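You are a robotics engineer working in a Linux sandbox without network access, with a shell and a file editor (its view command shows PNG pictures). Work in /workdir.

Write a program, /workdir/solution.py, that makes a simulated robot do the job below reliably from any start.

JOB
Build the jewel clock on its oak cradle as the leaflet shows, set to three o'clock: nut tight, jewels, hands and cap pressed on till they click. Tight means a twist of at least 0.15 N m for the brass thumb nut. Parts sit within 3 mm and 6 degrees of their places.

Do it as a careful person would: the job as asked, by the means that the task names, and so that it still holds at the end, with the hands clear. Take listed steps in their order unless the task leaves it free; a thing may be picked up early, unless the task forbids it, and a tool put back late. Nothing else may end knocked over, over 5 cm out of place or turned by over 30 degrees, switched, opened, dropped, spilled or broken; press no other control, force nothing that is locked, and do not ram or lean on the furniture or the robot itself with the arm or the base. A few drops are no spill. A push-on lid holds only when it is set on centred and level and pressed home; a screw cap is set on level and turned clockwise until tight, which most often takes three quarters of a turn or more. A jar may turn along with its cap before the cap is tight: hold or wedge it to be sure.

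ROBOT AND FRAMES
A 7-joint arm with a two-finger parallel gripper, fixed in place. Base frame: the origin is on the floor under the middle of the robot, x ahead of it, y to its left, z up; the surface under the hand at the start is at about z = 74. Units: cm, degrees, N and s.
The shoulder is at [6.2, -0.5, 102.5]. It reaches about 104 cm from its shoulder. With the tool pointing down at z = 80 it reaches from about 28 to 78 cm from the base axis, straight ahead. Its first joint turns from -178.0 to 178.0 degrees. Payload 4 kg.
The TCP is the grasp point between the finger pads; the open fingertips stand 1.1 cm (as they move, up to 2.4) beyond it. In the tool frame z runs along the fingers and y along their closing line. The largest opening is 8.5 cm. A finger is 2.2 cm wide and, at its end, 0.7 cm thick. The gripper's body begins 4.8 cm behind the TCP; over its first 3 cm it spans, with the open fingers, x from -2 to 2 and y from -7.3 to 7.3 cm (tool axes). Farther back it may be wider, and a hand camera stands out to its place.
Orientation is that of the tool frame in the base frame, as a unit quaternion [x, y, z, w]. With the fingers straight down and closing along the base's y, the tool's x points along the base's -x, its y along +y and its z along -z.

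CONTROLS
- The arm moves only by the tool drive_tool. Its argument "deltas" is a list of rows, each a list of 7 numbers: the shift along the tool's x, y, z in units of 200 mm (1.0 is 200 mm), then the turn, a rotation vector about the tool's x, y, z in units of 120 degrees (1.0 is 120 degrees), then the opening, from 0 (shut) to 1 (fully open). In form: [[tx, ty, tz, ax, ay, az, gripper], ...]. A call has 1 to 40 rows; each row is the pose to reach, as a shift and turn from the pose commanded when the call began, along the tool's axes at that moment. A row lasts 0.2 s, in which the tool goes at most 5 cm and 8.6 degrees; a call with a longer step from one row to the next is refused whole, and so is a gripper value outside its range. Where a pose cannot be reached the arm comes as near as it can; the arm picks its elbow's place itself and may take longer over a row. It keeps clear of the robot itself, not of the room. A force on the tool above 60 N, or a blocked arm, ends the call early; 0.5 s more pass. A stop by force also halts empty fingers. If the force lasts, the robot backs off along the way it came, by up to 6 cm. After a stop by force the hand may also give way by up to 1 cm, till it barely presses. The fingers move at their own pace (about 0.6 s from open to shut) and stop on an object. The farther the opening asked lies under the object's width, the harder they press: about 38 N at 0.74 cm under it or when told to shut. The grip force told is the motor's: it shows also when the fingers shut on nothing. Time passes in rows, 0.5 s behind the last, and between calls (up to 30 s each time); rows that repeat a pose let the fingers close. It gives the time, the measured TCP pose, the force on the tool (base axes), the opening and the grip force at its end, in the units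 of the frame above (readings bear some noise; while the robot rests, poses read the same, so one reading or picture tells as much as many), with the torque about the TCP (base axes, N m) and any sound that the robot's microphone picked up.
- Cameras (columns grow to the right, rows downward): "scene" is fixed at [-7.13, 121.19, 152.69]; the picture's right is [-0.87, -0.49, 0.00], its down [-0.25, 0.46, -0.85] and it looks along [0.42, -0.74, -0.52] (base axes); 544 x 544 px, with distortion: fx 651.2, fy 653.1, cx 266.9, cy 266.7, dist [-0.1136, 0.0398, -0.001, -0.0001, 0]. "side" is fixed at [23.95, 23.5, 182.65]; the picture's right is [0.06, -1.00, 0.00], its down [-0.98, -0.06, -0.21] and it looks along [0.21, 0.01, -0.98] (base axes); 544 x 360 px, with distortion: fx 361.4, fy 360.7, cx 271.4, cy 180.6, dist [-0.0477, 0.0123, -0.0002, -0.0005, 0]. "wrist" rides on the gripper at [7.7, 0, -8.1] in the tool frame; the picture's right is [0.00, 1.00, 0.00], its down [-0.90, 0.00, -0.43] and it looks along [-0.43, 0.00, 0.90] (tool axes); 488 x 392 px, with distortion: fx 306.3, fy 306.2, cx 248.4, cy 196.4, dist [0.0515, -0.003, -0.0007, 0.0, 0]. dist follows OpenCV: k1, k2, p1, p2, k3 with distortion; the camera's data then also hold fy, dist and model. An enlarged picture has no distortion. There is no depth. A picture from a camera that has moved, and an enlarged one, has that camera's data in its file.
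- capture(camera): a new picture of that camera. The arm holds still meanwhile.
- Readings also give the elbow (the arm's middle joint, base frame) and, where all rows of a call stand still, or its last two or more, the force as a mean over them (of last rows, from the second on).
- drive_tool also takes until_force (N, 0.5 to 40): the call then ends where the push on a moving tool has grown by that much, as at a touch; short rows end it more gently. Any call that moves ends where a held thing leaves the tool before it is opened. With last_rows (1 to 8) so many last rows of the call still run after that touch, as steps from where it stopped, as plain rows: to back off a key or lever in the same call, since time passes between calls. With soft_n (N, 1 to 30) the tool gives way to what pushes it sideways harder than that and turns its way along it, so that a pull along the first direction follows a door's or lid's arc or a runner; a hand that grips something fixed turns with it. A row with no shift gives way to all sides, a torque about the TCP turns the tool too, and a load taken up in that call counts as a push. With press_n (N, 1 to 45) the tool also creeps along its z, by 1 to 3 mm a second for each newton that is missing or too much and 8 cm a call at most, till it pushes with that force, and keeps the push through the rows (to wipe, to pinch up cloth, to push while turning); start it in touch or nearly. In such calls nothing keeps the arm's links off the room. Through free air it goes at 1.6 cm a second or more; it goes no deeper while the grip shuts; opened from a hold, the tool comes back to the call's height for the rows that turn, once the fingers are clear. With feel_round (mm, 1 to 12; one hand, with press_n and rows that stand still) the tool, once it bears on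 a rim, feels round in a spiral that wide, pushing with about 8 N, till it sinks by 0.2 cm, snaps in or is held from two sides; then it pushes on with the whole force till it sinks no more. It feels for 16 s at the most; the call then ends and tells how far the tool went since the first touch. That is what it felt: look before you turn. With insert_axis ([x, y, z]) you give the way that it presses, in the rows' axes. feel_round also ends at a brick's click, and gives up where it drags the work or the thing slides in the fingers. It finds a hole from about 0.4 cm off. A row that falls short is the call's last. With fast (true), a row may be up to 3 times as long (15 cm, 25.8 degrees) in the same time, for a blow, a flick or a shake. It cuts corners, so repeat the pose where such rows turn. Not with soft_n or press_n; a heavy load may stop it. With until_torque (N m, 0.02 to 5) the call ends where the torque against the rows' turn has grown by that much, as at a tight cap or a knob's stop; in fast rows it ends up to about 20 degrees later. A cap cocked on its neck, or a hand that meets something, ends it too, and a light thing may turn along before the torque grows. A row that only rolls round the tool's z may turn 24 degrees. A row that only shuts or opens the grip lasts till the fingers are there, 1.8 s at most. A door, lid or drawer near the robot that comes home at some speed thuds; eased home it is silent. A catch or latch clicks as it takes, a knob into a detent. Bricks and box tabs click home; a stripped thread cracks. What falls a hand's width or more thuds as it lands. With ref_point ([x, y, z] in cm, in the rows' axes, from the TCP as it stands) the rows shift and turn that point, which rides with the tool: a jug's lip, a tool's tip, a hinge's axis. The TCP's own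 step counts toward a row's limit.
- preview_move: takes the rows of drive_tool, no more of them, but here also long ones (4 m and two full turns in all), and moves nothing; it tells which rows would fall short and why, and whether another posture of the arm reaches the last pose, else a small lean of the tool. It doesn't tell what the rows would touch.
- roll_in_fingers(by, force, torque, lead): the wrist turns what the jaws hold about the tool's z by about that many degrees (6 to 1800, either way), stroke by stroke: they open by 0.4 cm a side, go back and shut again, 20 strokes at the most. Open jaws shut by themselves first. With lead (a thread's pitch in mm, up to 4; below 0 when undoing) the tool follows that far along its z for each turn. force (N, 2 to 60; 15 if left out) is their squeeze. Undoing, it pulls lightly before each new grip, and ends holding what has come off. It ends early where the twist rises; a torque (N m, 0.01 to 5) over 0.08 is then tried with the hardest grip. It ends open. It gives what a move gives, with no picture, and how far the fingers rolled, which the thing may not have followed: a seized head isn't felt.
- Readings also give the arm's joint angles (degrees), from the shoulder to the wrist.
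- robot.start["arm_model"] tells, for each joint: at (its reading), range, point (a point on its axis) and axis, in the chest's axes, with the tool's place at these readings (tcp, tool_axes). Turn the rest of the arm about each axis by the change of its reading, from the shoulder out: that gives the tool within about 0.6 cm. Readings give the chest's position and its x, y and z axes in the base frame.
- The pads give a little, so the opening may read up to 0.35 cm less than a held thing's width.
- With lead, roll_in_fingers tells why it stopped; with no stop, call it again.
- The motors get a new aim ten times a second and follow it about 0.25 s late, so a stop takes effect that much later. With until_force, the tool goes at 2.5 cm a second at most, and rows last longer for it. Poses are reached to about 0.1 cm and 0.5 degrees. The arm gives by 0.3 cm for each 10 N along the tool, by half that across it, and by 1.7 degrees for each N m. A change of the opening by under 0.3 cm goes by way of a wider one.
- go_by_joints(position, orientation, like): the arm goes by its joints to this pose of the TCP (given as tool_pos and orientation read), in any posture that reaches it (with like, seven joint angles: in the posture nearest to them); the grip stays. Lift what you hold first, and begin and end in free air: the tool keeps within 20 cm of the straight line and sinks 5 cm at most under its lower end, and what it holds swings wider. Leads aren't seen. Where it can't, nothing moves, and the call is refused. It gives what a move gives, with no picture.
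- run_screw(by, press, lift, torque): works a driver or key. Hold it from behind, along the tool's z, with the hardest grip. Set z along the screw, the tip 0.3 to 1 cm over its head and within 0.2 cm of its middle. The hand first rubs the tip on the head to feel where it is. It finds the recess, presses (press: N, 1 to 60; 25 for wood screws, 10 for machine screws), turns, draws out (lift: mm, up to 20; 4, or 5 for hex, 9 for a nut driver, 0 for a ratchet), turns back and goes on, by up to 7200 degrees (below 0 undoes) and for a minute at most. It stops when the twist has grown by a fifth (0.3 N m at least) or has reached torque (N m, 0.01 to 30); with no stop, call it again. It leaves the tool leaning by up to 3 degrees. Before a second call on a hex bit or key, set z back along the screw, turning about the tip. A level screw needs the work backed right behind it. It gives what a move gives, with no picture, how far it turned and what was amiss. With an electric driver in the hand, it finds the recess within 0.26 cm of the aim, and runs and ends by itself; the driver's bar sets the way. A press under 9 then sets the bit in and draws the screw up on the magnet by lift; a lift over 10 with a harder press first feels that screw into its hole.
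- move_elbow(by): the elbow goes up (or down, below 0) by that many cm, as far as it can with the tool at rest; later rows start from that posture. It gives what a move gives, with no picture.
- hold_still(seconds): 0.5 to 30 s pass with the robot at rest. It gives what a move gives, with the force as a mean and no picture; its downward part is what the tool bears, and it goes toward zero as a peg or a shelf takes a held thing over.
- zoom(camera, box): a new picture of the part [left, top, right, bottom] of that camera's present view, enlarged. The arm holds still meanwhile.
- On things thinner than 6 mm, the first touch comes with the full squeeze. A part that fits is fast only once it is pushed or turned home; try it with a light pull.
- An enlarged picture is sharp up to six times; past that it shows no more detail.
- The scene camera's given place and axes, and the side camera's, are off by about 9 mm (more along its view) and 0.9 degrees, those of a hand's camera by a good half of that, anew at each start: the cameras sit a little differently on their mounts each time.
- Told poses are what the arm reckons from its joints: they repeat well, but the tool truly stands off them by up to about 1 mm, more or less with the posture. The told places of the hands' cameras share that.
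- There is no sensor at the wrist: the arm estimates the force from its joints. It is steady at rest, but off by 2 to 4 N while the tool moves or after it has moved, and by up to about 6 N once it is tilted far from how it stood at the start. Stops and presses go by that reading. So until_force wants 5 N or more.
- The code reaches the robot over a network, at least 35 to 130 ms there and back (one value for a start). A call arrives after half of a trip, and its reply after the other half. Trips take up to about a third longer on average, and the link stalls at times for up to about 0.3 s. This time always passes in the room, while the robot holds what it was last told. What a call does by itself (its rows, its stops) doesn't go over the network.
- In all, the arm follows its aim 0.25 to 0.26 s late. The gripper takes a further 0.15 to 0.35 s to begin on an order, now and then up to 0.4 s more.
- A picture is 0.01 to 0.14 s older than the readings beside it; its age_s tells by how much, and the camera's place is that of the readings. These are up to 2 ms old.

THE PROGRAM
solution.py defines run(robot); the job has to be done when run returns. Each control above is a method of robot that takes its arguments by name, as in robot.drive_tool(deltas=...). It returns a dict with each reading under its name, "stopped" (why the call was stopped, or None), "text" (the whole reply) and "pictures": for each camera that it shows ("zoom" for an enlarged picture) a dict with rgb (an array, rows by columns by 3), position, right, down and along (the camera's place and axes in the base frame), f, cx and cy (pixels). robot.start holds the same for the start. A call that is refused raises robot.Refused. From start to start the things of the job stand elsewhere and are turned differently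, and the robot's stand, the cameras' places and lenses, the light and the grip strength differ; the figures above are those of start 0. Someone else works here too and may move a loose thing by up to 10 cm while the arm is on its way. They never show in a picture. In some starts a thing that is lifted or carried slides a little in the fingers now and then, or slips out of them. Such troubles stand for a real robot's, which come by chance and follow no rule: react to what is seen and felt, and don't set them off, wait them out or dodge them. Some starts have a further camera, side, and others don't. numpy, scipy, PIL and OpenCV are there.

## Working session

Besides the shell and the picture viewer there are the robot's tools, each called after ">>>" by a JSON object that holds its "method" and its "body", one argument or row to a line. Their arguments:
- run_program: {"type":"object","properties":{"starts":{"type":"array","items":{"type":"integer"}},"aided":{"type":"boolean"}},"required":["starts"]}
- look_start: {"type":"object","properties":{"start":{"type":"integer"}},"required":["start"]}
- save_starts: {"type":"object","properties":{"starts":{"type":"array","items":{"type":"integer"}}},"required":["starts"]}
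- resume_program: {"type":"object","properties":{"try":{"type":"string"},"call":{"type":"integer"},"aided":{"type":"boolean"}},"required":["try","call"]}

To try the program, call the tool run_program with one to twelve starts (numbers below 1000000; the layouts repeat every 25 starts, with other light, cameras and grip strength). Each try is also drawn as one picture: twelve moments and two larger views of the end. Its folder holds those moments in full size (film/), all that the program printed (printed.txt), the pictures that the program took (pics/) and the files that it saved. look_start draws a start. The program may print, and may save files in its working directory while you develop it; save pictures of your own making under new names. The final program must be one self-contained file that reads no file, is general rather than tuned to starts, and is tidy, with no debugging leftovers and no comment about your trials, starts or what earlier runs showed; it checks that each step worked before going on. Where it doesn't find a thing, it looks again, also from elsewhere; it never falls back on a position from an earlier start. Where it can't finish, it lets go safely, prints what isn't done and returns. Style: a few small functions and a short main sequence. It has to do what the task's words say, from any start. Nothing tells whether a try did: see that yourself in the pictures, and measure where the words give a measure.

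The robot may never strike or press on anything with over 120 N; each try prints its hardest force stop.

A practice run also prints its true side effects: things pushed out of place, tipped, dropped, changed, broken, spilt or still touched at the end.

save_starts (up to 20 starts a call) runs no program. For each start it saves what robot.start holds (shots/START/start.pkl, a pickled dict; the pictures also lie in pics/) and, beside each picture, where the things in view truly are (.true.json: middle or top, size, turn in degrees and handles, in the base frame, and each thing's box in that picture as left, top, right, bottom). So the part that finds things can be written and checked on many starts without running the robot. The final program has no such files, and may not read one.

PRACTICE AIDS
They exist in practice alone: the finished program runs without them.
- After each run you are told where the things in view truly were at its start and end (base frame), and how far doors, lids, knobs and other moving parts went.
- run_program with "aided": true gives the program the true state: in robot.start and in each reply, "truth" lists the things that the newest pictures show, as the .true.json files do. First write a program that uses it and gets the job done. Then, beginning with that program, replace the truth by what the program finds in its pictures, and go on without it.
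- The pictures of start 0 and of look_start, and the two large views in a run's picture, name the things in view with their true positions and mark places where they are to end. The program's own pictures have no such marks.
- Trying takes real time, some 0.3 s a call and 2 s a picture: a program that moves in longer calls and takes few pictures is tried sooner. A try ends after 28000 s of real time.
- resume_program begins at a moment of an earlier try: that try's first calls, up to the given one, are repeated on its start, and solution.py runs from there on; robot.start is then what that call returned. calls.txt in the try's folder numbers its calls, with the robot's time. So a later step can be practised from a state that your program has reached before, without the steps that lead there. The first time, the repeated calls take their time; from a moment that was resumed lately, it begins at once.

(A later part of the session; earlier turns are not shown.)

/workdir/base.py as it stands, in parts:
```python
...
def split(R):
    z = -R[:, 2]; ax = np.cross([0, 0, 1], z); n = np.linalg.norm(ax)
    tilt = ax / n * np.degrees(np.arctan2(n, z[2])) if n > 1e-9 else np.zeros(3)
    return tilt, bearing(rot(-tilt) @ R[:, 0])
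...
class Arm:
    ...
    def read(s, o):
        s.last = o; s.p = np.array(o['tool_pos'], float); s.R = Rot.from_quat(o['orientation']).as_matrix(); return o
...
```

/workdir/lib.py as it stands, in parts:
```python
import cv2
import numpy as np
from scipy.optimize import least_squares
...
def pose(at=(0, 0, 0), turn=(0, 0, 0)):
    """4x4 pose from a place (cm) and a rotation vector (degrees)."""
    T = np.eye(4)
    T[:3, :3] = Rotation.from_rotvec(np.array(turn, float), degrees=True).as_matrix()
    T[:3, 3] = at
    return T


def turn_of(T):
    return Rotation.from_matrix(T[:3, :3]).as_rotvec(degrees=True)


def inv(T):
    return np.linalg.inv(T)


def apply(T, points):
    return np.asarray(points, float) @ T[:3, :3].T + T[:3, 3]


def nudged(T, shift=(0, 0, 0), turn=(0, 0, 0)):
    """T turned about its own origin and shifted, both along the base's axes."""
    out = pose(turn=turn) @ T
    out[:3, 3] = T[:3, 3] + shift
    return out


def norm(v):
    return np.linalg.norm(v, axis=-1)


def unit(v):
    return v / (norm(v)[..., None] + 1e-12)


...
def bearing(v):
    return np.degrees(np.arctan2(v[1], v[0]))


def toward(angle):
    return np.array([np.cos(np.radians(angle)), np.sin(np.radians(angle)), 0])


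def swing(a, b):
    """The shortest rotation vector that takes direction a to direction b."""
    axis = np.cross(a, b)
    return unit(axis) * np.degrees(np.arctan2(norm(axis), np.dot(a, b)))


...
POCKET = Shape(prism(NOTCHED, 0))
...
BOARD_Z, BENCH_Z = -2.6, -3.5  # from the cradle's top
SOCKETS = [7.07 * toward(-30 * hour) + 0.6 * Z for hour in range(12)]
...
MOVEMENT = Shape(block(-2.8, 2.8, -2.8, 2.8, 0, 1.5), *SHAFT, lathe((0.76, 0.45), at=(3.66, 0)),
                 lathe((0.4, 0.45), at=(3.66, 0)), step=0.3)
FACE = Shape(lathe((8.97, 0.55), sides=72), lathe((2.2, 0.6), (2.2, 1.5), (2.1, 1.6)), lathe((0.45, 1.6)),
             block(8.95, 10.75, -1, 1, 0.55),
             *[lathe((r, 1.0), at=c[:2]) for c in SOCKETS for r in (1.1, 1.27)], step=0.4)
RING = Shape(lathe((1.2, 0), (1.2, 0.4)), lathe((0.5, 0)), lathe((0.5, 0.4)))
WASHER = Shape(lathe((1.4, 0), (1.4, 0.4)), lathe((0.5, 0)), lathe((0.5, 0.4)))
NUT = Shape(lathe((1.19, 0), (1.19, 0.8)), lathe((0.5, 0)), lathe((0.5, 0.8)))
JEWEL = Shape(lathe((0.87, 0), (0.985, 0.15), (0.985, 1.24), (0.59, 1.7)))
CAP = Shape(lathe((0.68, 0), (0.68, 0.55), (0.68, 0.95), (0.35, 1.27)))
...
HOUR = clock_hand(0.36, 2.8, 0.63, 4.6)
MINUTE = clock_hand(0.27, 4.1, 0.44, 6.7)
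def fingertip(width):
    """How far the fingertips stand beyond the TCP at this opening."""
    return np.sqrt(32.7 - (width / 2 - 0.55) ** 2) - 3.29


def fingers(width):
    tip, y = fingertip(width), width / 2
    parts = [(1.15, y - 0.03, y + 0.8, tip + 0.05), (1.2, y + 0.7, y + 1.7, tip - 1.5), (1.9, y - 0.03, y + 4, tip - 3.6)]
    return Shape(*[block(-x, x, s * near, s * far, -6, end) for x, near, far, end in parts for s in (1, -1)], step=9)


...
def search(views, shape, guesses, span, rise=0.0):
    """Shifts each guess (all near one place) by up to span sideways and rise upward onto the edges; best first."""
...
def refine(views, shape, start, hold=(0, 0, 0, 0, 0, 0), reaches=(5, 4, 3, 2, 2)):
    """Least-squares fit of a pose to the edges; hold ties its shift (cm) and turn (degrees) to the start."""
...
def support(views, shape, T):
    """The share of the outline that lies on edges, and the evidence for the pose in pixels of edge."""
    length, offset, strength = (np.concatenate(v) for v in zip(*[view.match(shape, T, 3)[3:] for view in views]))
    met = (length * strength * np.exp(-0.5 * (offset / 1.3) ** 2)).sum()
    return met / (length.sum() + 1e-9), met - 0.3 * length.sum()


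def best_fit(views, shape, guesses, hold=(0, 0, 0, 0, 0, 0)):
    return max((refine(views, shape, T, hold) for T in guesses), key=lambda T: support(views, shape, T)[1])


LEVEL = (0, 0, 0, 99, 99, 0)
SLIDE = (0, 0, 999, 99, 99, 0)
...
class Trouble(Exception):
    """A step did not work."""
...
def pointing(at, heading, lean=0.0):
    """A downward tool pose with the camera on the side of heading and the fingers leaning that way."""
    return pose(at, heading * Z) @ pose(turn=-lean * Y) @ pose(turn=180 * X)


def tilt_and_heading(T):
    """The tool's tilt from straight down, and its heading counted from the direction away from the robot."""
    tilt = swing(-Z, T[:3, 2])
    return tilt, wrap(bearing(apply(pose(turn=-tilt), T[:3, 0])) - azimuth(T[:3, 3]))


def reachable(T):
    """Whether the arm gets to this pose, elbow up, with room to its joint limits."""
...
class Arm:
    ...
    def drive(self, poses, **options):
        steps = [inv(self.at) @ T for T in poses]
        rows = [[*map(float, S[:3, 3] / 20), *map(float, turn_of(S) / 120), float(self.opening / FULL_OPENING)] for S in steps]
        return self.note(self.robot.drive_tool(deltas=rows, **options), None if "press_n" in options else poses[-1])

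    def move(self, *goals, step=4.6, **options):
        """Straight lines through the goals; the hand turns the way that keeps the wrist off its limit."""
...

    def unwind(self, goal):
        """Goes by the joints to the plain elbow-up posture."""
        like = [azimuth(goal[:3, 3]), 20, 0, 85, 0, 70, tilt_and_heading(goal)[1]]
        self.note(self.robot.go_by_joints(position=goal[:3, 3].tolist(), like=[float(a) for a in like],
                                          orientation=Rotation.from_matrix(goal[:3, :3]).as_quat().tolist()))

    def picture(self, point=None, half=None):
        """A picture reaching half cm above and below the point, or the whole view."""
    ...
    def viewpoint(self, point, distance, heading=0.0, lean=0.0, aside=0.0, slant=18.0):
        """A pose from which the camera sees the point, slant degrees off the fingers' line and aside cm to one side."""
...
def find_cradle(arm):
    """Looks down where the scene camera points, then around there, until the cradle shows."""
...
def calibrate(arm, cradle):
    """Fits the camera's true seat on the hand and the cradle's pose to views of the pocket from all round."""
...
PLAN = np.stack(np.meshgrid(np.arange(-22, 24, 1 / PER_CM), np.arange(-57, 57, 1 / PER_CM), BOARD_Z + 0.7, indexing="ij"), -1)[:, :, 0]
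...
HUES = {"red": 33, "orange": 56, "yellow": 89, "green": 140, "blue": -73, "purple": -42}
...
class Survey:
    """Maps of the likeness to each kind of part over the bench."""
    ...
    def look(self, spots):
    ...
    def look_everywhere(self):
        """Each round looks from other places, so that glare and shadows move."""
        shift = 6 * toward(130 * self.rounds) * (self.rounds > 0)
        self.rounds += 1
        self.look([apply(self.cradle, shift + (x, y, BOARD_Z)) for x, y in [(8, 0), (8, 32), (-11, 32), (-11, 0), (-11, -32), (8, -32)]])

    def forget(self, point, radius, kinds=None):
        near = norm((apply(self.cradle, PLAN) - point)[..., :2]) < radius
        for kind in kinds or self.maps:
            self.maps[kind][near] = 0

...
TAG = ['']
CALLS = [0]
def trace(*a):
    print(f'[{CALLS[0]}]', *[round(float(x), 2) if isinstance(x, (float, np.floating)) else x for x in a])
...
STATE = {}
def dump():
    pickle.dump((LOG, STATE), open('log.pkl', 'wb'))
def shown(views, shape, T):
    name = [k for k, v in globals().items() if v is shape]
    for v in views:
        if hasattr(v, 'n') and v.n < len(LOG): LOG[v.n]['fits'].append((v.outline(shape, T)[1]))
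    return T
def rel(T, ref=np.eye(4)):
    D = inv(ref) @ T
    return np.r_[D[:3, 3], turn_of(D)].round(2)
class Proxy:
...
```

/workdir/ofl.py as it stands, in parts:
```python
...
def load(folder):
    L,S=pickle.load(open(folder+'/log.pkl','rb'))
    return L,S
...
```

View /workdir/v/a.png

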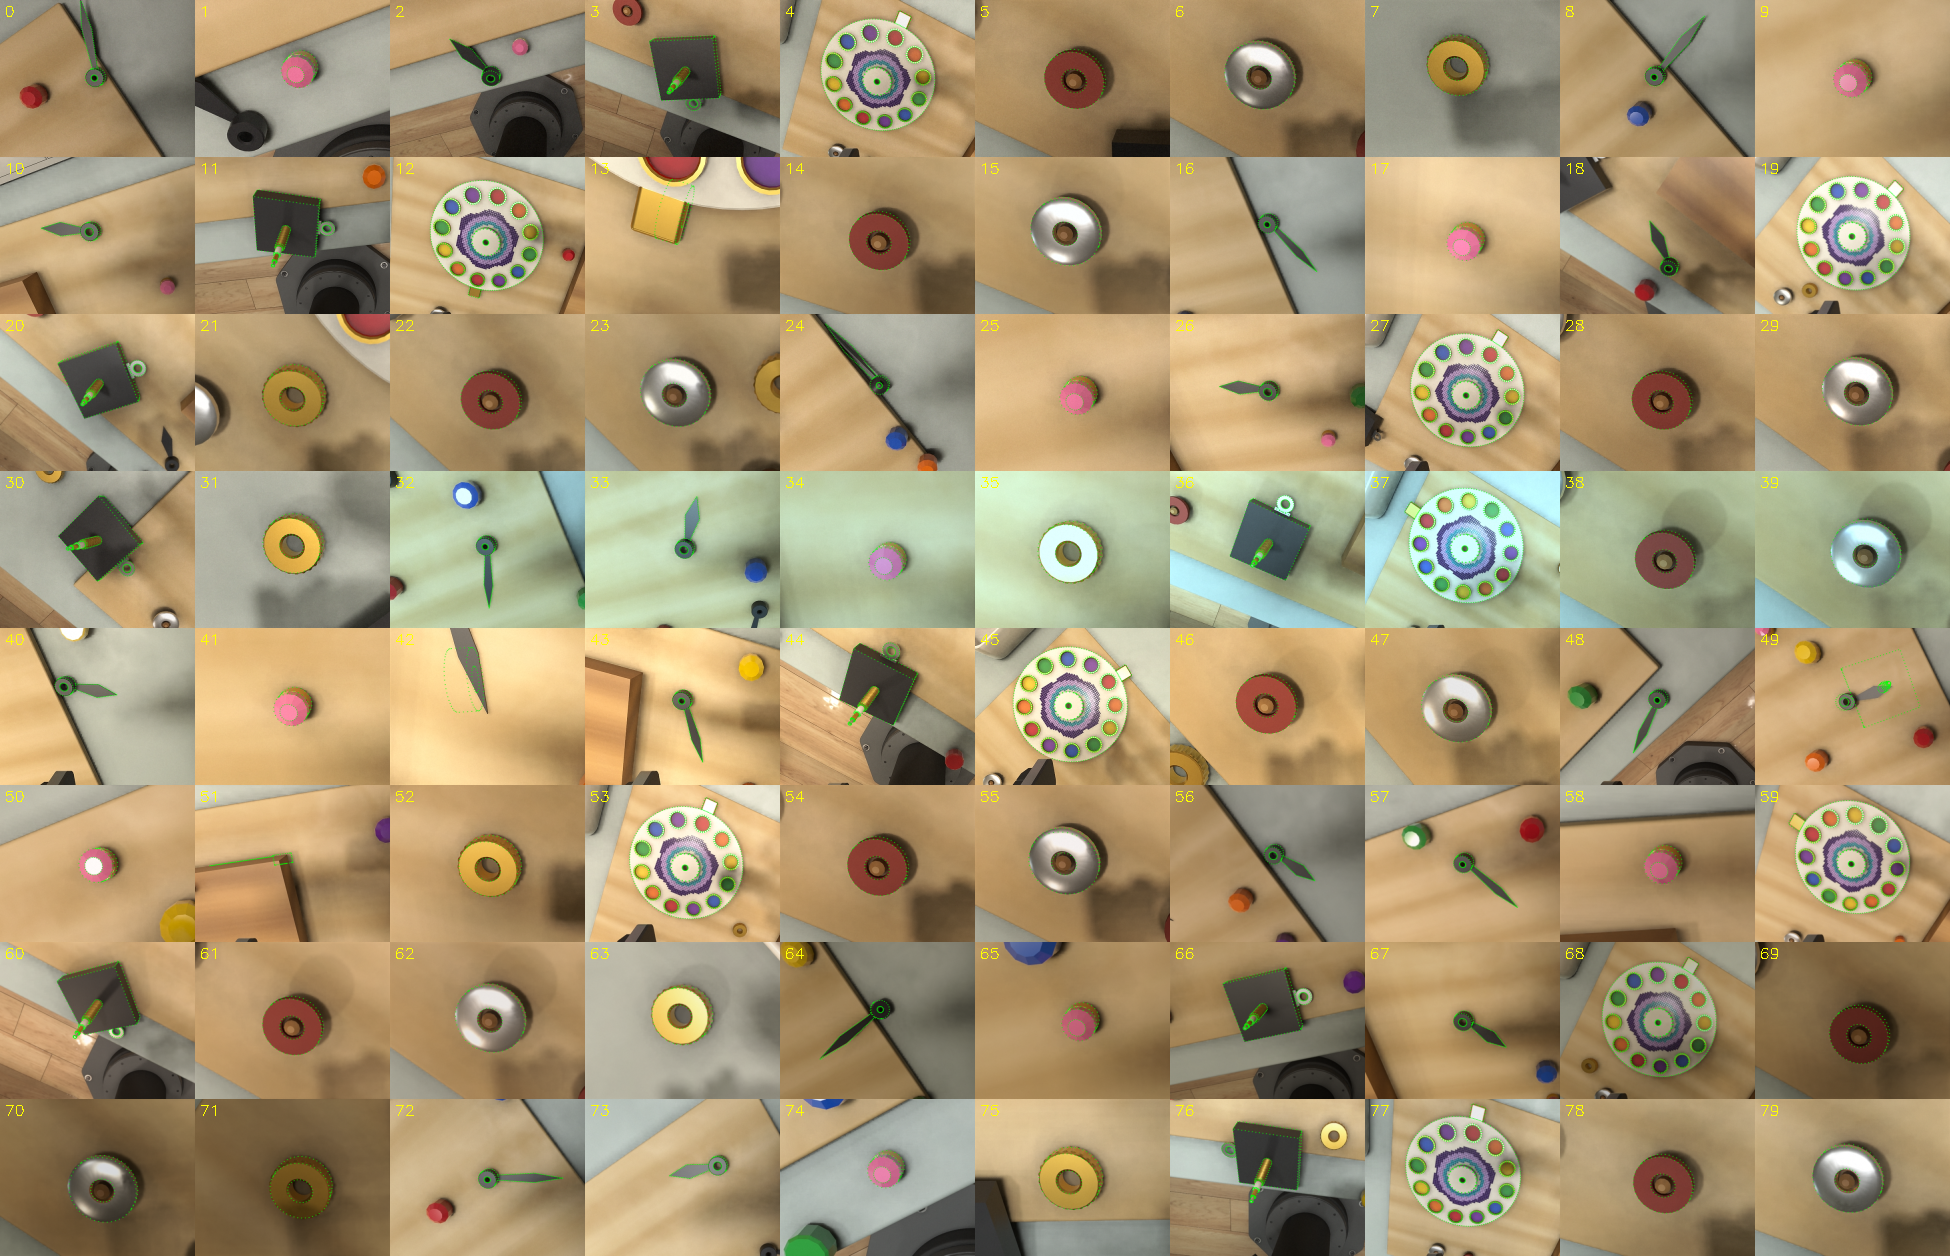

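```bash
cd /workdir && cat > src/g_parts.py <<'EOF'


# ---------------------------------------------------------------- the parts, in the leaflet's order

@dataclass
class Part:
    name: str
    kind: str          # which map of the survey shows it
    shape: Shape
    seat: np.ndarray   # its place in the cradle's frame
    entry: float       # how far above its seat it comes free
    width: float       # across the round side that the fingers take
    side: tuple        # from where to where that side reaches, along the part's axis
    keep: float        # the fingers stay above this height of the part while they fit it
    turns: list        # the ways it may lie
    folds: int = 0     # in how many turns about its axis it looks much the same; 0 if the turn is free
    squeeze: float = 0.8

    @property
    def middle(self):
        return np.mean(self.side) * Z

    @property
    def radius(self):
        return norm(self.shape.corners[:, :2]).max()


def turns(yaws, *tilts):
    return [pose(turn=yaw * Z) @ pose(turn=tilt) for tilt in tilts for yaw in yaws]


FLAT = turns([0], 0 * X) + turns(range(0, 180, 15), 90 * Y)
TUMBLED = turns([0], 0 * X, 180 * X) + turns(range(0, 360, 15), 90 * Y)
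PROPPED = [tilt @ T for T in turns(range(0, 90, 6), 0 * X) for tilt in turns([0], 0 * X) + turns(range(0, 360, 90), 15 * X)]
STREWN = turns(range(0, 360, 6), 0 * X, -18 * Y, 90 * X, -90 * X)

PARTS = [
    Part("movement", "movement", MOVEMENT, pose(-1.9 * Z), 1.9, 0.8, (2.4, 4.6), 2.4, PROPPED, 4),
    Part("rubber ring", "ring", RING, pose(-0.4 * Z), 5.7, 2.4, (-0.3, 0.4), -0.3, FLAT, squeeze=0.35),
    Part("face", "face", FACE, pose(), 5.3, 4.4, (0.75, 1.5), 0.75, turns(range(0, 30, 3), 0 * X), 12),
    Part("washer", "washer", WASHER, pose(1.6 * Z), 3.7, 2.8, (-0.3, 0.4), -0.3, FLAT),
    Part("nut", "nut", NUT, pose(2.0 * Z), 3.3, 2.4, (0, 0.8), 0.1, FLAT),
    *[Part(f"{colour} jewel at {hour or 12}", colour, JEWEL, pose(SOCKETS[hour]), 0.4, 1.97, (0.15, 1.24), 0.55, TUMBLED)
      for hour, colour in enumerate(2 * list(HUES))],
    Part("hour hand", "hand", HOUR, pose(2.9 * Z, -90 * Z), 2.4, 1.6, (0.1, 0.85), 0.2, STREWN, 1),
    Part("minute hand", "hand", MINUTE, pose(3.8 * Z), 1.5, 1.6, (0.1, 0.85), 0.2, STREWN, 1),
    Part("cap", "cap", CAP, pose(4.7 * Z), 0.6, 1.36, (0, 0.95), 0.15, TUMBLED),
]
EOF
cat > src/h_bench.py <<'EOF'


# ---------------------------------------------------------------- the bench: what stands in the hand's way

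BLOCKS = np.array([(-99, 99, -99, 99, BENCH_Z), (-16, 16, -40, 40, BOARD_Z), (-9.2, 11.2, -9.2, 9.2, 0),
                   (0, 99, 42.5, 99, 4.5), (-99, 99, -99, -58, 99)])  # table, board, cradle, tray, wall
BULK = {"face": (9.3, 1.6), "movement": (4, 7.2), "ring": (1.3, 2.2), "washer": (1.5, 2.2), "nut": (1.3, 0.8), "hand": (0.9, 0.9)}
CARRY_Z = 7.0


class Bench:
    """What is known of the bench: the cradle, the clock so far and the loose parts."""

    def __init__(self, arm):
        self.arm = arm
        self.cradle = calibrate(arm, find_cradle(arm))
        self.survey = Survey(arm, self.cradle)
        self.survey.look_everywhere()
        self.shaft = self.dial = self.cradle
        self.todo = list(PARTS)

    def seat(self, part):
        if part.shape is JEWEL:
            return self.dial @ part.seat
        return pose(self.shaft[:3, 3], turn_of(self.cradle)) @ part.seat

    def posts(self, part, T):
        """The other things as upright cylinders in the cradle's frame: x, y, radius and top."""
        own = apply(T, np.r_[part.shape.points, [part.middle]])[:, :2]
        rows = [(0, 0, 2.5, 6), (0, 0, 9, 2.3 if self.dial is not self.cradle else 0)]
        for kind in {other.kind for other in self.todo} | {"ring", "washer"}:
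            radius, height = BULK.get(kind, (1.1, 1.7))
            spots = self.survey.spots(kind, 0.45)[:{"face": 1, "movement": 1, "ring": 1, "washer": 1, "nut": 2}.get(kind, 6)]
            rows += [(*apply(inv(self.cradle), spot)[:2], radius, BOARD_Z + height) for spot in spots
                     if norm(own - spot[:2]).min() > 1.2]
        return np.array(rows)

    def gaps(self, points, posts):
        """Roughly how far each point is from the nearest thing."""
        x, y, z = np.moveaxis(apply(inv(self.cradle), points), -1, 0)[..., None]
        x0, x1, y0, y1, top = BLOCKS.T
        blocks = np.maximum(np.max([x0 - x, x - x1, y0 - y, y - y1], 0) - 0.1, z - top)
        rounds = np.maximum(np.hypot(x - posts[:, 0], y - posts[:, 1]) - posts[:, 2] - 0.2, z - posts[:, 3])
        leaflet = np.max([20.5 + 0.45 * z - x, abs(y) - 29, z - 26], 0)
        return np.concatenate([blocks, rounds, leaflet], -1).min(-1)

    def aloft(self, T, hang=0.0):
        """The pose raised till the fingertips, and what hangs below them, pass over everything."""
        return nudged(T, max(0, self.cradle[2, 3] + CARRY_Z + hang - apply(T, 2.4 * Z)[2]) * Z)

    def travel(self, goal, *further, hang=0.0):
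        self.arm.move(self.aloft(self.arm.at, hang), self.aloft(goal, hang), goal, *further)


# ---------------------------------------------------------------- finding a part

def tilt_of(T):
    return np.degrees(np.arccos(np.clip(T[2, 2], -1, 1)))


def lowest(part, T):
    return apply(T, part.shape.corners)[:, 2].min()


def recognise(views, bench, part, spot):
    """The part's pose near the spot, or None if the pictures show something else."""
    fits = []
    for shape in (HOUR, MINUTE) if part.kind == "hand" else (part.shape,):
        guesses = []
        for turn in part.turns:
            T = pose(turn=turn_of(bench.cradle)) @ turn
            centre = apply(T, min(part.middle[2], 1) * Z)
            guesses.append(nudged(T, np.r_[(spot - centre)[:2], spot[2] - 0.9 - apply(T, shape.corners)[:, 2].min()]))
        T = best_fit(views, shape, search(views, shape, guesses, 1.5 + 0.3 * min(part.radius, 7), 1.4)[:10])
        T = best_fit(views, shape, [T @ pose(turn=360 * k / max(part.folds, 1) * Z) for k in range(max(part.folds, 1))])
        fits.append((*support(views, shape, T)[::-1], shape, T))
    _, share, shape, T = max(fits, key=lambda fit: fit[0])
    trace("recognise", part.name, share, shape is part.shape, rel(shown(views, shape, T), bench.cradle))
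    return settle(views, bench, part, T) if shape is part.shape and share > 0.45 else None


def settle(views, bench, part, T):
    """A part that lies nearly level lies quite level, and on the table, the board or a peg."""
    if part.folds and tilt_of(T) > 5:
        return T
    rest = round(tilt_of(T) / 90) * 90
    if abs(tilt_of(T) - rest) < 11:
        T = nudged(T, turn=swing(T[:3, 2], unit(T[:3, 2] * ((1, 1, 0) if rest == 90 else Z))))
        floors = bench.cradle[2, 3] + np.array([BENCH_Z, BOARD_Z, BOARD_Z + 1, 0, 0.6]) + 0.55 * (part.shape is FACE)
        rise = min(floors - lowest(part, T), key=abs)
        if abs(rise) < 0.5:
            T = refine(views, part.shape, nudged(T, rise * Z), SLIDE)
    return T


def inspect(bench, part, spot):
    half = min(part.radius + 2.2, 12.5)
    distance, views = max(22, 2.6 * half), []
    for aside in (-distance / 4, distance / 4):
        bench.travel(bench.arm.viewpoint(spot, distance, aside=aside))
        views.append(bench.arm.picture(spot + (part.shape is MOVEMENT) * 2 * Z, half))
    return recognise(views, bench, part, spot)


def find(bench, part):
    """Tries the likely places in turn, and looks over the bench again when they fail."""
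    for _ in range(3):
        tried = []
        for _ in range(5):
            spots = [s for s in bench.survey.spots(part.kind, 0.25) if all(norm(s - t) > 1.5 for t in tried)]
            if not spots:
                break
            T = inspect(bench, part, spots[0])
            if T is not None:
                return T
            tried.append(spots[0])
            bench.survey.look(spots[:1])
        bench.survey.look_everywhere()
    raise Trouble("it is nowhere to be seen")
EOF
cat > src/i_grasp.py <<'EOF'


# ---------------------------------------------------------------- taking hold

SLACK = 1.3  # how much wider than a part the fingers open
LEANS = (-35, 55)
SHIFTS = np.array([(x, 0, z) for x in np.arange(-1.5, 1.6, 0.25) for z in np.arange(-0.4, 1.3, 0.05)])


def hand_points(width):
    """Points on the fingers, open and shut on this width, then points that keep the rest of the hand 1 cm clear."""
    tip, near = fingertip(width), width / 2
    pads = [(x, s * y, z) for x in (-1.1, -0.55, 0, 0.55, 1.1) for s in (-1, 1)
            for y, z in [(near, tip), (near + 0.7, tip), (near + SLACK / 2 + 0.75, tip - 0.05), (near + SLACK / 2 + 1.7, tip - 1.5)]]
    links = [(x, s * y, z) for x in (-2.6, 0, 2.6) for s in (-1, 1) for y, z in [(near + 4.5, -1), (1.5, -1), (7.5, -4), (4, -4)]]
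    body = [r * toward(a) + z * Z for r, z in [(4.8, -7), (5, -12), (5.5, -18), (5.5, -26), (6, -33)] for a in range(0, 360, 45)]
    fittings = [(x, y, z) for x, z in [(10.2, -8), (7.5, -6), (-7, -8), (9, -16)] for y in (-2.5, 2.5)]
    return np.array(pads), np.array(links + body + fittings)


def lean_of(T):
    return np.degrees(np.arctan2(T[2, 0], -T[2, 2]))


def holds(bench, part, T, heading, angle, posts, fitting):
    """The best hold with this heading and angle to the part's axis: its cost, and the tool's pose in the part's frame."""
    G = pointing(part.middle, heading, angle) @ pose(-fingertip(part.width) * Z)
    pads, rest = hand_points(part.width)
    line = apply(inv(G), np.linspace(*part.side, 15)[:, None] * Z) - SHIFTS[:, None]
    inside = np.minimum(1.1 - abs(line[..., 0]), fingertip(part.width) - line[..., 2] + 0.15 * abs(np.cos(np.radians(angle))))
    contact = (inside / 0.3).clip(0, 1).mean(1)
    clash = 0.12 - bench.gaps(apply(T @ G, pads + SHIFTS[:, None]), posts).min(1)
    wide = apply(inv(G), part.shape.points[::2]) if part.kind == "hand" else np.zeros((1, 3))
    wide = wide[(abs(wide[:, 1]) > part.width / 2 + 0.05) & (abs(wide[:, 1]) < part.width / 2 + 1.5)] - SHIFTS[:, None]
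    clash = np.maximum(clash, 0.12 + np.minimum(1.1 - abs(wide[..., 0]), fingertip(part.width) - wide[..., 2]).max(1, initial=-1))
    if fitting:
        clash = np.maximum(clash, part.keep - apply(G, pads + SHIFTS[:, None])[..., 2].min(1))
    cost = 3 * (1 - contact) + 10 * (0.3 - contact).clip(0) + 20 * clash.clip(0) + 0.4 * abs(SHIFTS[:, 0])
    G = G @ pose(SHIFTS[cost.argmin()])
    return cost.min() + 3 * max(0, -bench.gaps(apply(T @ G, rest), posts).min()), G


def best_hold(bench, part, T, options, posts, fitting):
    """Picks among (cost, heading, angle, ...) options; returns the tool's pose in the part's frame and the option."""
    best = (8, None, None)
    for option in sorted(options, key=lambda option: option[0]):
        if option[0] > best[0] - 0.5:
            break
        cost, G = holds(bench, part, T, *option[1:3], posts, fitting)
        if cost + option[0] < best[0] and reachable(T @ G) and reachable(bench.aloft(T @ G, 2)):
            best = (cost + option[0], G, option)
    trace("hold", best[0], best[2] and np.array(best[2][:3]), best[2] and rel(best[1]))
    return best[1:]


def approaches(bench, T):
    """The ways to come at a part from above: cost, heading and angle in the part's frame."""
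    level = np.cross(T[:3, 2], Z) if 5 < tilt_of(T) < 175 else bench.cradle[:3, 1]
    for heading in bearing(level @ T[:3, :3]) + np.arange(0, 360, 15):
        for angle in range(-180, 180, 5):
            tool = T @ pointing((0, 0, 0), heading, angle)
            if abs(tool[2, 1]) < 0.25 and LEANS[0] - 1 < lean_of(tool) < LEANS[1] + 1 and reachable(tool @ pose(-3 * Z)):
                yield abs(tilt_and_heading(tool)[1]) / 150 + 2 * abs(tool[2, 1]), heading, angle


def tool_at(seat, part, G):
    """Where the tool stands when the part is on its seat."""
    tool = seat @ inv(np.eye(4)) @ G
    return tool if part.folds else seat @ pose(turn=-tilt_and_heading(tool)[1] * Z) @ G


def plan_fitting(bench, part, T):
    seat, options = bench.seat(part), []
    for cost, heading, angle in approaches(bench, T):
        if abs(angle) <= 30:
            tool = tool_at(seat, part, pointing(3 * Z, heading, angle))
            if reachable(tool) and reachable(nudged(tool, 8 * Z)):
                options.append((cost + abs(angle) / 15 + abs(tilt_and_heading(tool)[1]) / 150, heading, angle))
    return best_hold(bench, part, T, options, bench.posts(part, T), True)[0]


def track(view, shape, guesses, span, hold):
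    """Finds a part again near where it should be."""
    T = best_fit([view], shape, search([view], shape, guesses, span)[:3], hold)
    return shown([view], shape, T), support([view], shape, T)[0]


def pick(bench, part, T, G):
    """Looks once more from just above, takes the part, lifts it and returns its pose in the tool's frame."""
    arm = bench.arm
    arm.opening = part.width + SLACK
    bench.travel(nudged(T @ G, 5 * Z))
    view = arm.picture(apply(T, part.middle), min(part.radius + 1.2, 6))
    seen, share = track(view, part.shape, [T], 0.6, SLIDE if part.folds else SLIDE[:5] + (99,))
    trace("above", share, rel(seen, T), rel(view.tool, arm.at))
    if share < 0.4:
        raise Trouble("it has been moved")
    tool = seen @ G
    arm.move(nudged(tool, 2 * Z))
    if arm.move(tool, step=0.5, until_force=10)["stopped"]:
        raise Trouble("the fingers met something")
    view = arm.picture(apply(T, part.middle), min(part.radius + 1.2, 6)); trace("down", rel(view.tool, tool), rel(track(view, part.shape, [seen], 0.3, (0, 0, 0, 99, 99, 0))[0], seen))
    arm.grip(max(0, part.width - part.squeeze))
    trace("grip", arm.width, arm.reply["gripper_force"])
    if abs(arm.width - part.width + 0.1) > 0.35:
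        raise Trouble("the fingers missed it")
    arm.move(nudged(tool, 2.5 * Z), step=1)
    return inv(G)


def in_hand(view, part, held):
    """Where the part now sits in the fingers."""
    pivot = apply(held, part.middle)
    guesses = [view.tool @ pose(pivot, pitch * Y) @ pose(-pivot) @ held @ pose(turn=yaw * Z)
               for pitch in (0, -8, 8) for yaw in ((0, -4, 4, -8, 8) if part.folds else (0,))]
    T, share = track(view, part.shape, guesses, 0.6, (0, 0, 0, 0, 0, 0))
    trace("in hand", share, rel(inv(view.tool) @ T @ inv(held) @ pose(pivot), pose(pivot)))
    if share < 0.35:
        raise Trouble("it is not in the fingers")
    view.covers.append((part.shape, T))
    return inv(view.tool) @ T
EOF
python3 - <<'EOF'
s=open('src/a_geo.py').read()
if 'dataclass' not in s: s=s.replace('import cv2\n','from dataclasses import dataclass\n\nimport cv2\n',1)
open('src/a_geo.py','w').write(s)
s=open('src/d_arm.py').read()
if 'def grip' not in s: s=s.replace('''    def unwind(self''','''    def grip(self, opening):
        self.opening = opening
        return self.drive([self.at] * 2)

    def unwind(self''')
open('src/d_arm.py','w').write(s)
EOF
cat >> src/z_dev.py <<'EOF'
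def say(arm, what):
    r = arm.reply
    skip = ('tool_pos','force','wrist_torque','grip_width','gripper_force','stopped','text','pictures','orientation','joint angles','elbow','chest position','chest axes','clock',"joints allow a turn about the tool's z of")
    extra = [l for l in r['text'].split('\n') if l.split(':')[0] not in skip]
    trace(what, r['clock'], 'F', r['force'], 'T', r['wrist_torque'], 'w', r['grip_width'], r['gripper_force'], '|'.join(extra)[:420])
def checkpoint(bench, name):
    a = bench.arm
    maps = {k: zlib.compress((np.where(m > 0.15, m, 0).clip(0, 2.5) * 20000).astype(np.uint16).tobytes()) for k, m in bench.survey.maps.items()}
    w = a.robot.start['pictures']['wrist']
    STATE.setdefault('ck', {})[CALLS[0]] = dict(name=name, arm={k: v for k, v in vars(a).items() if k != 'robot'} | dict(reply={k: v for k, v in a.reply.items() if k != 'pictures'}),
        wrist={**w, 'rgb': np.zeros(w['rgb'].shape[:2] + (0,))}, maps=maps, rounds=bench.survey.rounds, todo=[p.name for p in bench.todo],
        bench={k: v for k, v in vars(bench).items() if k not in ('arm', 'survey', 'todo')}, extra=dict(EXTRA))
    trace('== checkpoint', name, a.reply['clock'], a.reply['joint angles'])
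EXTRA = {}
def restore(robot, blob):
    call, c = pickle.loads(base64.b64decode(blob))
    CALLS[0] = call
    p = Proxy(robot); p.start = {**robot.start, 'pictures': {'wrist': c['wrist']}}
    a = Arm.__new__(Arm); vars(a).update(c['arm']); a.robot = p
    b = Bench.__new__(Bench); vars(b).update(c['bench']); b.arm = a
    b.survey = Survey(a, b.cradle); b.survey.rounds = c['rounds']
    b.survey.maps = {k: np.frombuffer(zlib.decompress(m), np.uint16).reshape(PLAN.shape[:2]) / 20000 for k, m in c['maps'].items()}
    b.todo = [q for q in PARTS if q.name in c['todo']]
    EXTRA.update(c['extra'])
    return b
EOF
cat > mk.sh <<'EOF'
#!/bin/bash
# dev build: all of src + an experiment file; with RUN CALL also the checkpoint to resume from
cat src/[a-y]_*.py src/z_dev.py > lib.py; cp lib.py solution.py
python3 - "$2" "$3" >> solution.py <<'PY'
import sys,pickle,base64
if sys.argv[1]:
    S=pickle.load(open(f'runs/{sys.argv[1]}/log.pkl','rb'))[1]; n=int(sys.argv[2])
    print('BLOB =',repr(base64.b64encode(pickle.dumps((n,S['ck'][n])))))
else: print('BLOB = None')
PY
cat $1 >> solution.py; python3 -c "import ast;ast.parse(open('solution.py').read())"; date
EOF
cat > x2.py <<'EOF'
def attempt(bench, part):
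    arm = bench.arm; TAG[0] = part.name
    T = find(bench, part); G = plan_fitting(bench, part, T)
    held = pick(bench, part, T, G)
    bench.survey.forget(apply(T, part.middle), part.radius + 0.6 if part.kind != 'hand' else 1.5)
    seat = bench.seat(part)
    tool = tool_at(seat, part, inv(held)); seat = tool @ held
    hang = max(0, apply(tool, 2.4 * Z)[2] - seat[2, 3])
    bench.travel(nudged(tool, (part.entry + 0.8) * Z), hang=hang)
    view = arm.picture(apply(seat, (part.entry + 0.8) * Z), min(part.radius + 1.5, 6))
    held = in_hand(view, part, held)
    if part.shape is MOVEMENT:
        C, share = track(view, POCKET, [bench.cradle], 0.3, SLIDE); trace('pocket', share, rel(C, bench.cradle))
    EXTRA.update(held=held, seat=seat)
    checkpoint(bench, 'hover ' + part.name)
    tool = seat @ inv(held)
    arm.move(nudged(tool, (part.entry + 0.3) * Z))
    arm.move(nudged(tool, -0.3 * Z), step=0.25, until_force=8); say(arm, 'in')
    view = arm.picture(apply(seat, 0 * Z), min(part.radius + 1.5, 6)); trace('depth', rel(view.tool @ held, seat)); in_hand(view, part, held)
    return view.tool @ held, seat

def run(robot):
    try:
        bench = restore(robot, BLOB) if BLOB else Bench(Arm(Proxy(robot)))
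        arm = bench.arm
        checkpoint(bench, 'start')
        for part in PARTS[:5]:
            if part not in bench.todo: continue
            T, seat = attempt(bench, part)
            checkpoint(bench, 'touch ' + part.name)
            if T[2, 3] - seat[2, 3] > 0.5:
                arm.drive([arm.at] * 3, press_n=10, feel_round=3, insert_axis=(-arm.at[2, :3]).tolist()); say(arm, 'feel')
                view = arm.picture(apply(seat, 0 * Z), min(part.radius + 1.5, 6)); trace('depth', rel(view.tool @ EXTRA['held'], seat))
            arm.grip(part.width + SLACK); bench.todo.remove(part)
            arm.move(bench.aloft(arm.at))
            views = []
            for aside in (-5, 5):
                arm.move(arm.viewpoint(seat[:3, 3], 24, aside=aside)); views.append(arm.picture(seat[:3, 3], min(part.radius + 2, 10)))
            S = shown(views, part.shape, best_fit(views, part.shape, search(views, part.shape, [seat], 0.4, 1.0), LEVEL)); trace('seated', rel(S, bench.cradle), support(views, part.shape, S))
            if part.shape is MOVEMENT: bench.shaft = nudged(bench.cradle, (S - bench.cradle)[:3, 3] * (1, 1, 0))
            checkpoint(bench, 'done ' + part.name)
    except Exception: traceback.print_exc()
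    dump()
EOF
sed -i 's/^@dataclass$/@dataclass(eq=False)/' src/g_parts.py; ./mk.sh x2.py
```

```text
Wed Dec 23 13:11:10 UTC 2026
```

>>> {"method": "run_program", "body": {
  "starts": [0]
}}

```text
start 0: the program ran to its end; ended at 248 s after 156 calls; force stops 0; side effects: none; picture: runs/013_start0/film.png
truly, at the start (base frame, cm): black clock movement middle [47.7, 58.7, 78.5], turned -95.0 degrees; red rubber ring middle [43.0, 44.0, 76.1], turned -90.0 degrees; cream clock face middle [62.9, 42.0, 75.7], turned 9.0 degrees; silver washer middle [43.0, 50.0, 76.1], turned -90.0 degrees; brass thumb nut middle [37.1, 55.9, 74.4], turned -55.0 degrees; red jewel middle [63.4, -15.9, 75.7], turned -130.0 degrees; orange jewel middle [47.7, -8.4, 75.7], turned -103.0 degrees; yellow jewel middle [37.0, 27.2, 74.8], turned -175.0 degrees; green jewel middle [69.9, -13.3, 75.7], turned -29.0 degrees; blue jewel middle [59.5, -15.9, 75.7], turned 106.0 degrees; purple jewel middle [41.3, 28.2, 75.7], turned -153.0 degrees; red jewel middle [55.0, -17.2, 75.7], turned 173.0 degrees; orange jewel middle [48.3, 0.4, 75.7], turned -13.0 degrees; yellow jewel middle [35.7, 16.4, 74.8], turned 34.0 degrees; green jewel middle [35.5, 22.2, 74.8], turned -125.0 degrees; blue jewel middle [35.8, -1.5, 74.8], turned 3.0 degrees
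truly, at the end (base frame, cm): black clock movement middle [55.0, 19.8, 79.1], turned -90.0 degrees; red rubber ring middle [54.2, 19.7, 77.3], turned -118.0 degrees; cream clock face middle [55.1, 19.8, 78.3], turned -90.0 degrees; silver washer middle [56.9, 19.9, 79.0], turned -147.0 degrees; brass thumb nut middle [54.2, 19.8, 80.4], turned -41.0 degrees; red jewel middle [63.4, -15.8, 75.7], turned -130.0 degrees; orange jewel middle [47.7, -8.3, 75.7], turned -103.0 degrees; yellow jewel middle [37.0, 27.2, 74.8], turned -175.0 degrees; green jewel middle [69.9, -13.2, 75.7], turned -29.0 degrees; blue jewel middle [59.5, -15.8, 75.7], turned 106.0 degrees; purple jewel middle [41.3, 28.3, 75.7], turned -153.0 degrees; red jewel middle [55.0, -17.1, 75.7], turned 173.0 degrees; orange jewel middle [48.3, 0.5, 75.7], turned -13.0 degrees; yellow jewel middle [35.7, 16.4, 74.8], turned 34.0 degrees; green jewel middle [35.5, 22.2, 74.8], turned -125.0 degrees; blue jewel middle [35.8, -1.5, 74.8], turned 3.0 degrees
2 -0.04 -0.06 -0.    0.   -1.41]
[111] grip 2.59 22.5
[114] in hand 0.66 [-0.42 -0.04  0.32  0.02 -2.55  6.2 ]
[114] == checkpoint hover washer 169.1 [18.5, 40.0, -5.8, 85.5, 4.6, 54.8, -3.5]
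[116] in 172.2 F [-0.7, 0.6, -0.1] T [0.01, -0.01, -0.07] w 2.59 22.7 stopped in row 7: the force on the tool changed by as much as was asked; the commanded pose now lies on the row's line, as far along as the tool got
[117] depth [ 0.01  0.11  3.17 -0.06 -0.17 -0.14]
[117] in hand 0.54 [ 0.11 -0.02 -0.27  2.74 -0.17  2.74]
[117] == checkpoint touch washer 172.2 [17.6, 39.7, -7.2, 88.7, 6.2, 49.4, 1.1]
[118] feel 187.2 F [0.0, 1.2, 1.5] T [-0.01, -0.12, -0.05] w 2.59 21.6 mean force: [2.2, 1.82, 6.27]|the tool went since the first touch: [0.01, -0.27, -2.96]|stopped in row 3: it sank and bears again, or is held from two sides; the commanded pose is now the measured one
[119] depth [ 0.2  -0.05  0.15 -0.14  0.18 -0.23]
[125] seated [  0.41   0.44   0.57  -0.     0.   -42.18] (np.float64(0.13362940445391897), np.float64(-296.6805242788944))
[125] == checkpoint done washer 192.1 [23.9, 35.4, -6.5, 78.0, 4.6, 67.0, -8.8]
[129] recognise nut 0.28 True [ 13.26 -18.86  -2.03 -98.83  40.32  98.82]
[136] recognise nut 0.73 True [-17.42  36.42  -3.47   4.25   0.4   -7.75]
[136] hold 1.03 [  0.41 366.87   0.  ] [ -0.     0.     2.54 179.68  10.78   0.  ]
[138] above 0.52 [-0.06  0.05 -0.   -0.    0.   -0.  ] [ 0.05 -0.02 -0.01  0.13  0.05 -0.07]
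[141] down [ 0.01 -0.06 -0.02  0.14  0.08 -0.1 ] [-0.02 -0.01  0.01 -0.    0.   -3.83]
[142] grip 2.35 33.8
[145] in hand 0.7 [ 0.08 -0.06 -0.11 -1.22  3.15  3.45]
[145] == checkpoint hover nut 220.3 [13.2, 40.3, -14.8, 85.4, 11.6, 55.7, -9.2]
[147] in 224.9 F [1.8, 3.6, 1.5] T [0.16, 0.2, 0.06] w 2.24 29.5 stopped in row 15: the force on the tool changed by as much as was asked; the commanded pose now lies on the row's line, as far along as the tool got
[148] depth [ 0.06  0.24  0.61  0.24 -0.19  0.14]
[148] in hand 0.63 [-0.14 -0.01 -0.05 -0.97  1.03 -3.51]
[148] == checkpoint touch nut 224.9 [12.4, 45.4, -15.6, 83.3, 11.7, 55.9, -5.0]
[149] feel 242.2 F [-0.9, -5.2, 4.3] T [-0.14, 0.09, -0.16] w 2.19 22.6 mean force: [0.12, 0.33, 6.33]|the tool went since the first touch: [-0.09, 0.26, -0.28]
[150] depth [ 0.03  0.46  0.31 -0.95  0.02  1.17]
[156] seated [-0.34  0.28  2.42 -0.   -0.   20.9 ] (np.float64(0.48292984798084426), np.float64(327.56065590518483))
[156] == checkpoint done nut 247.7 [18.9, 36.0, -14.8, 77.4, 9.5, 68.0, -12.4]
```

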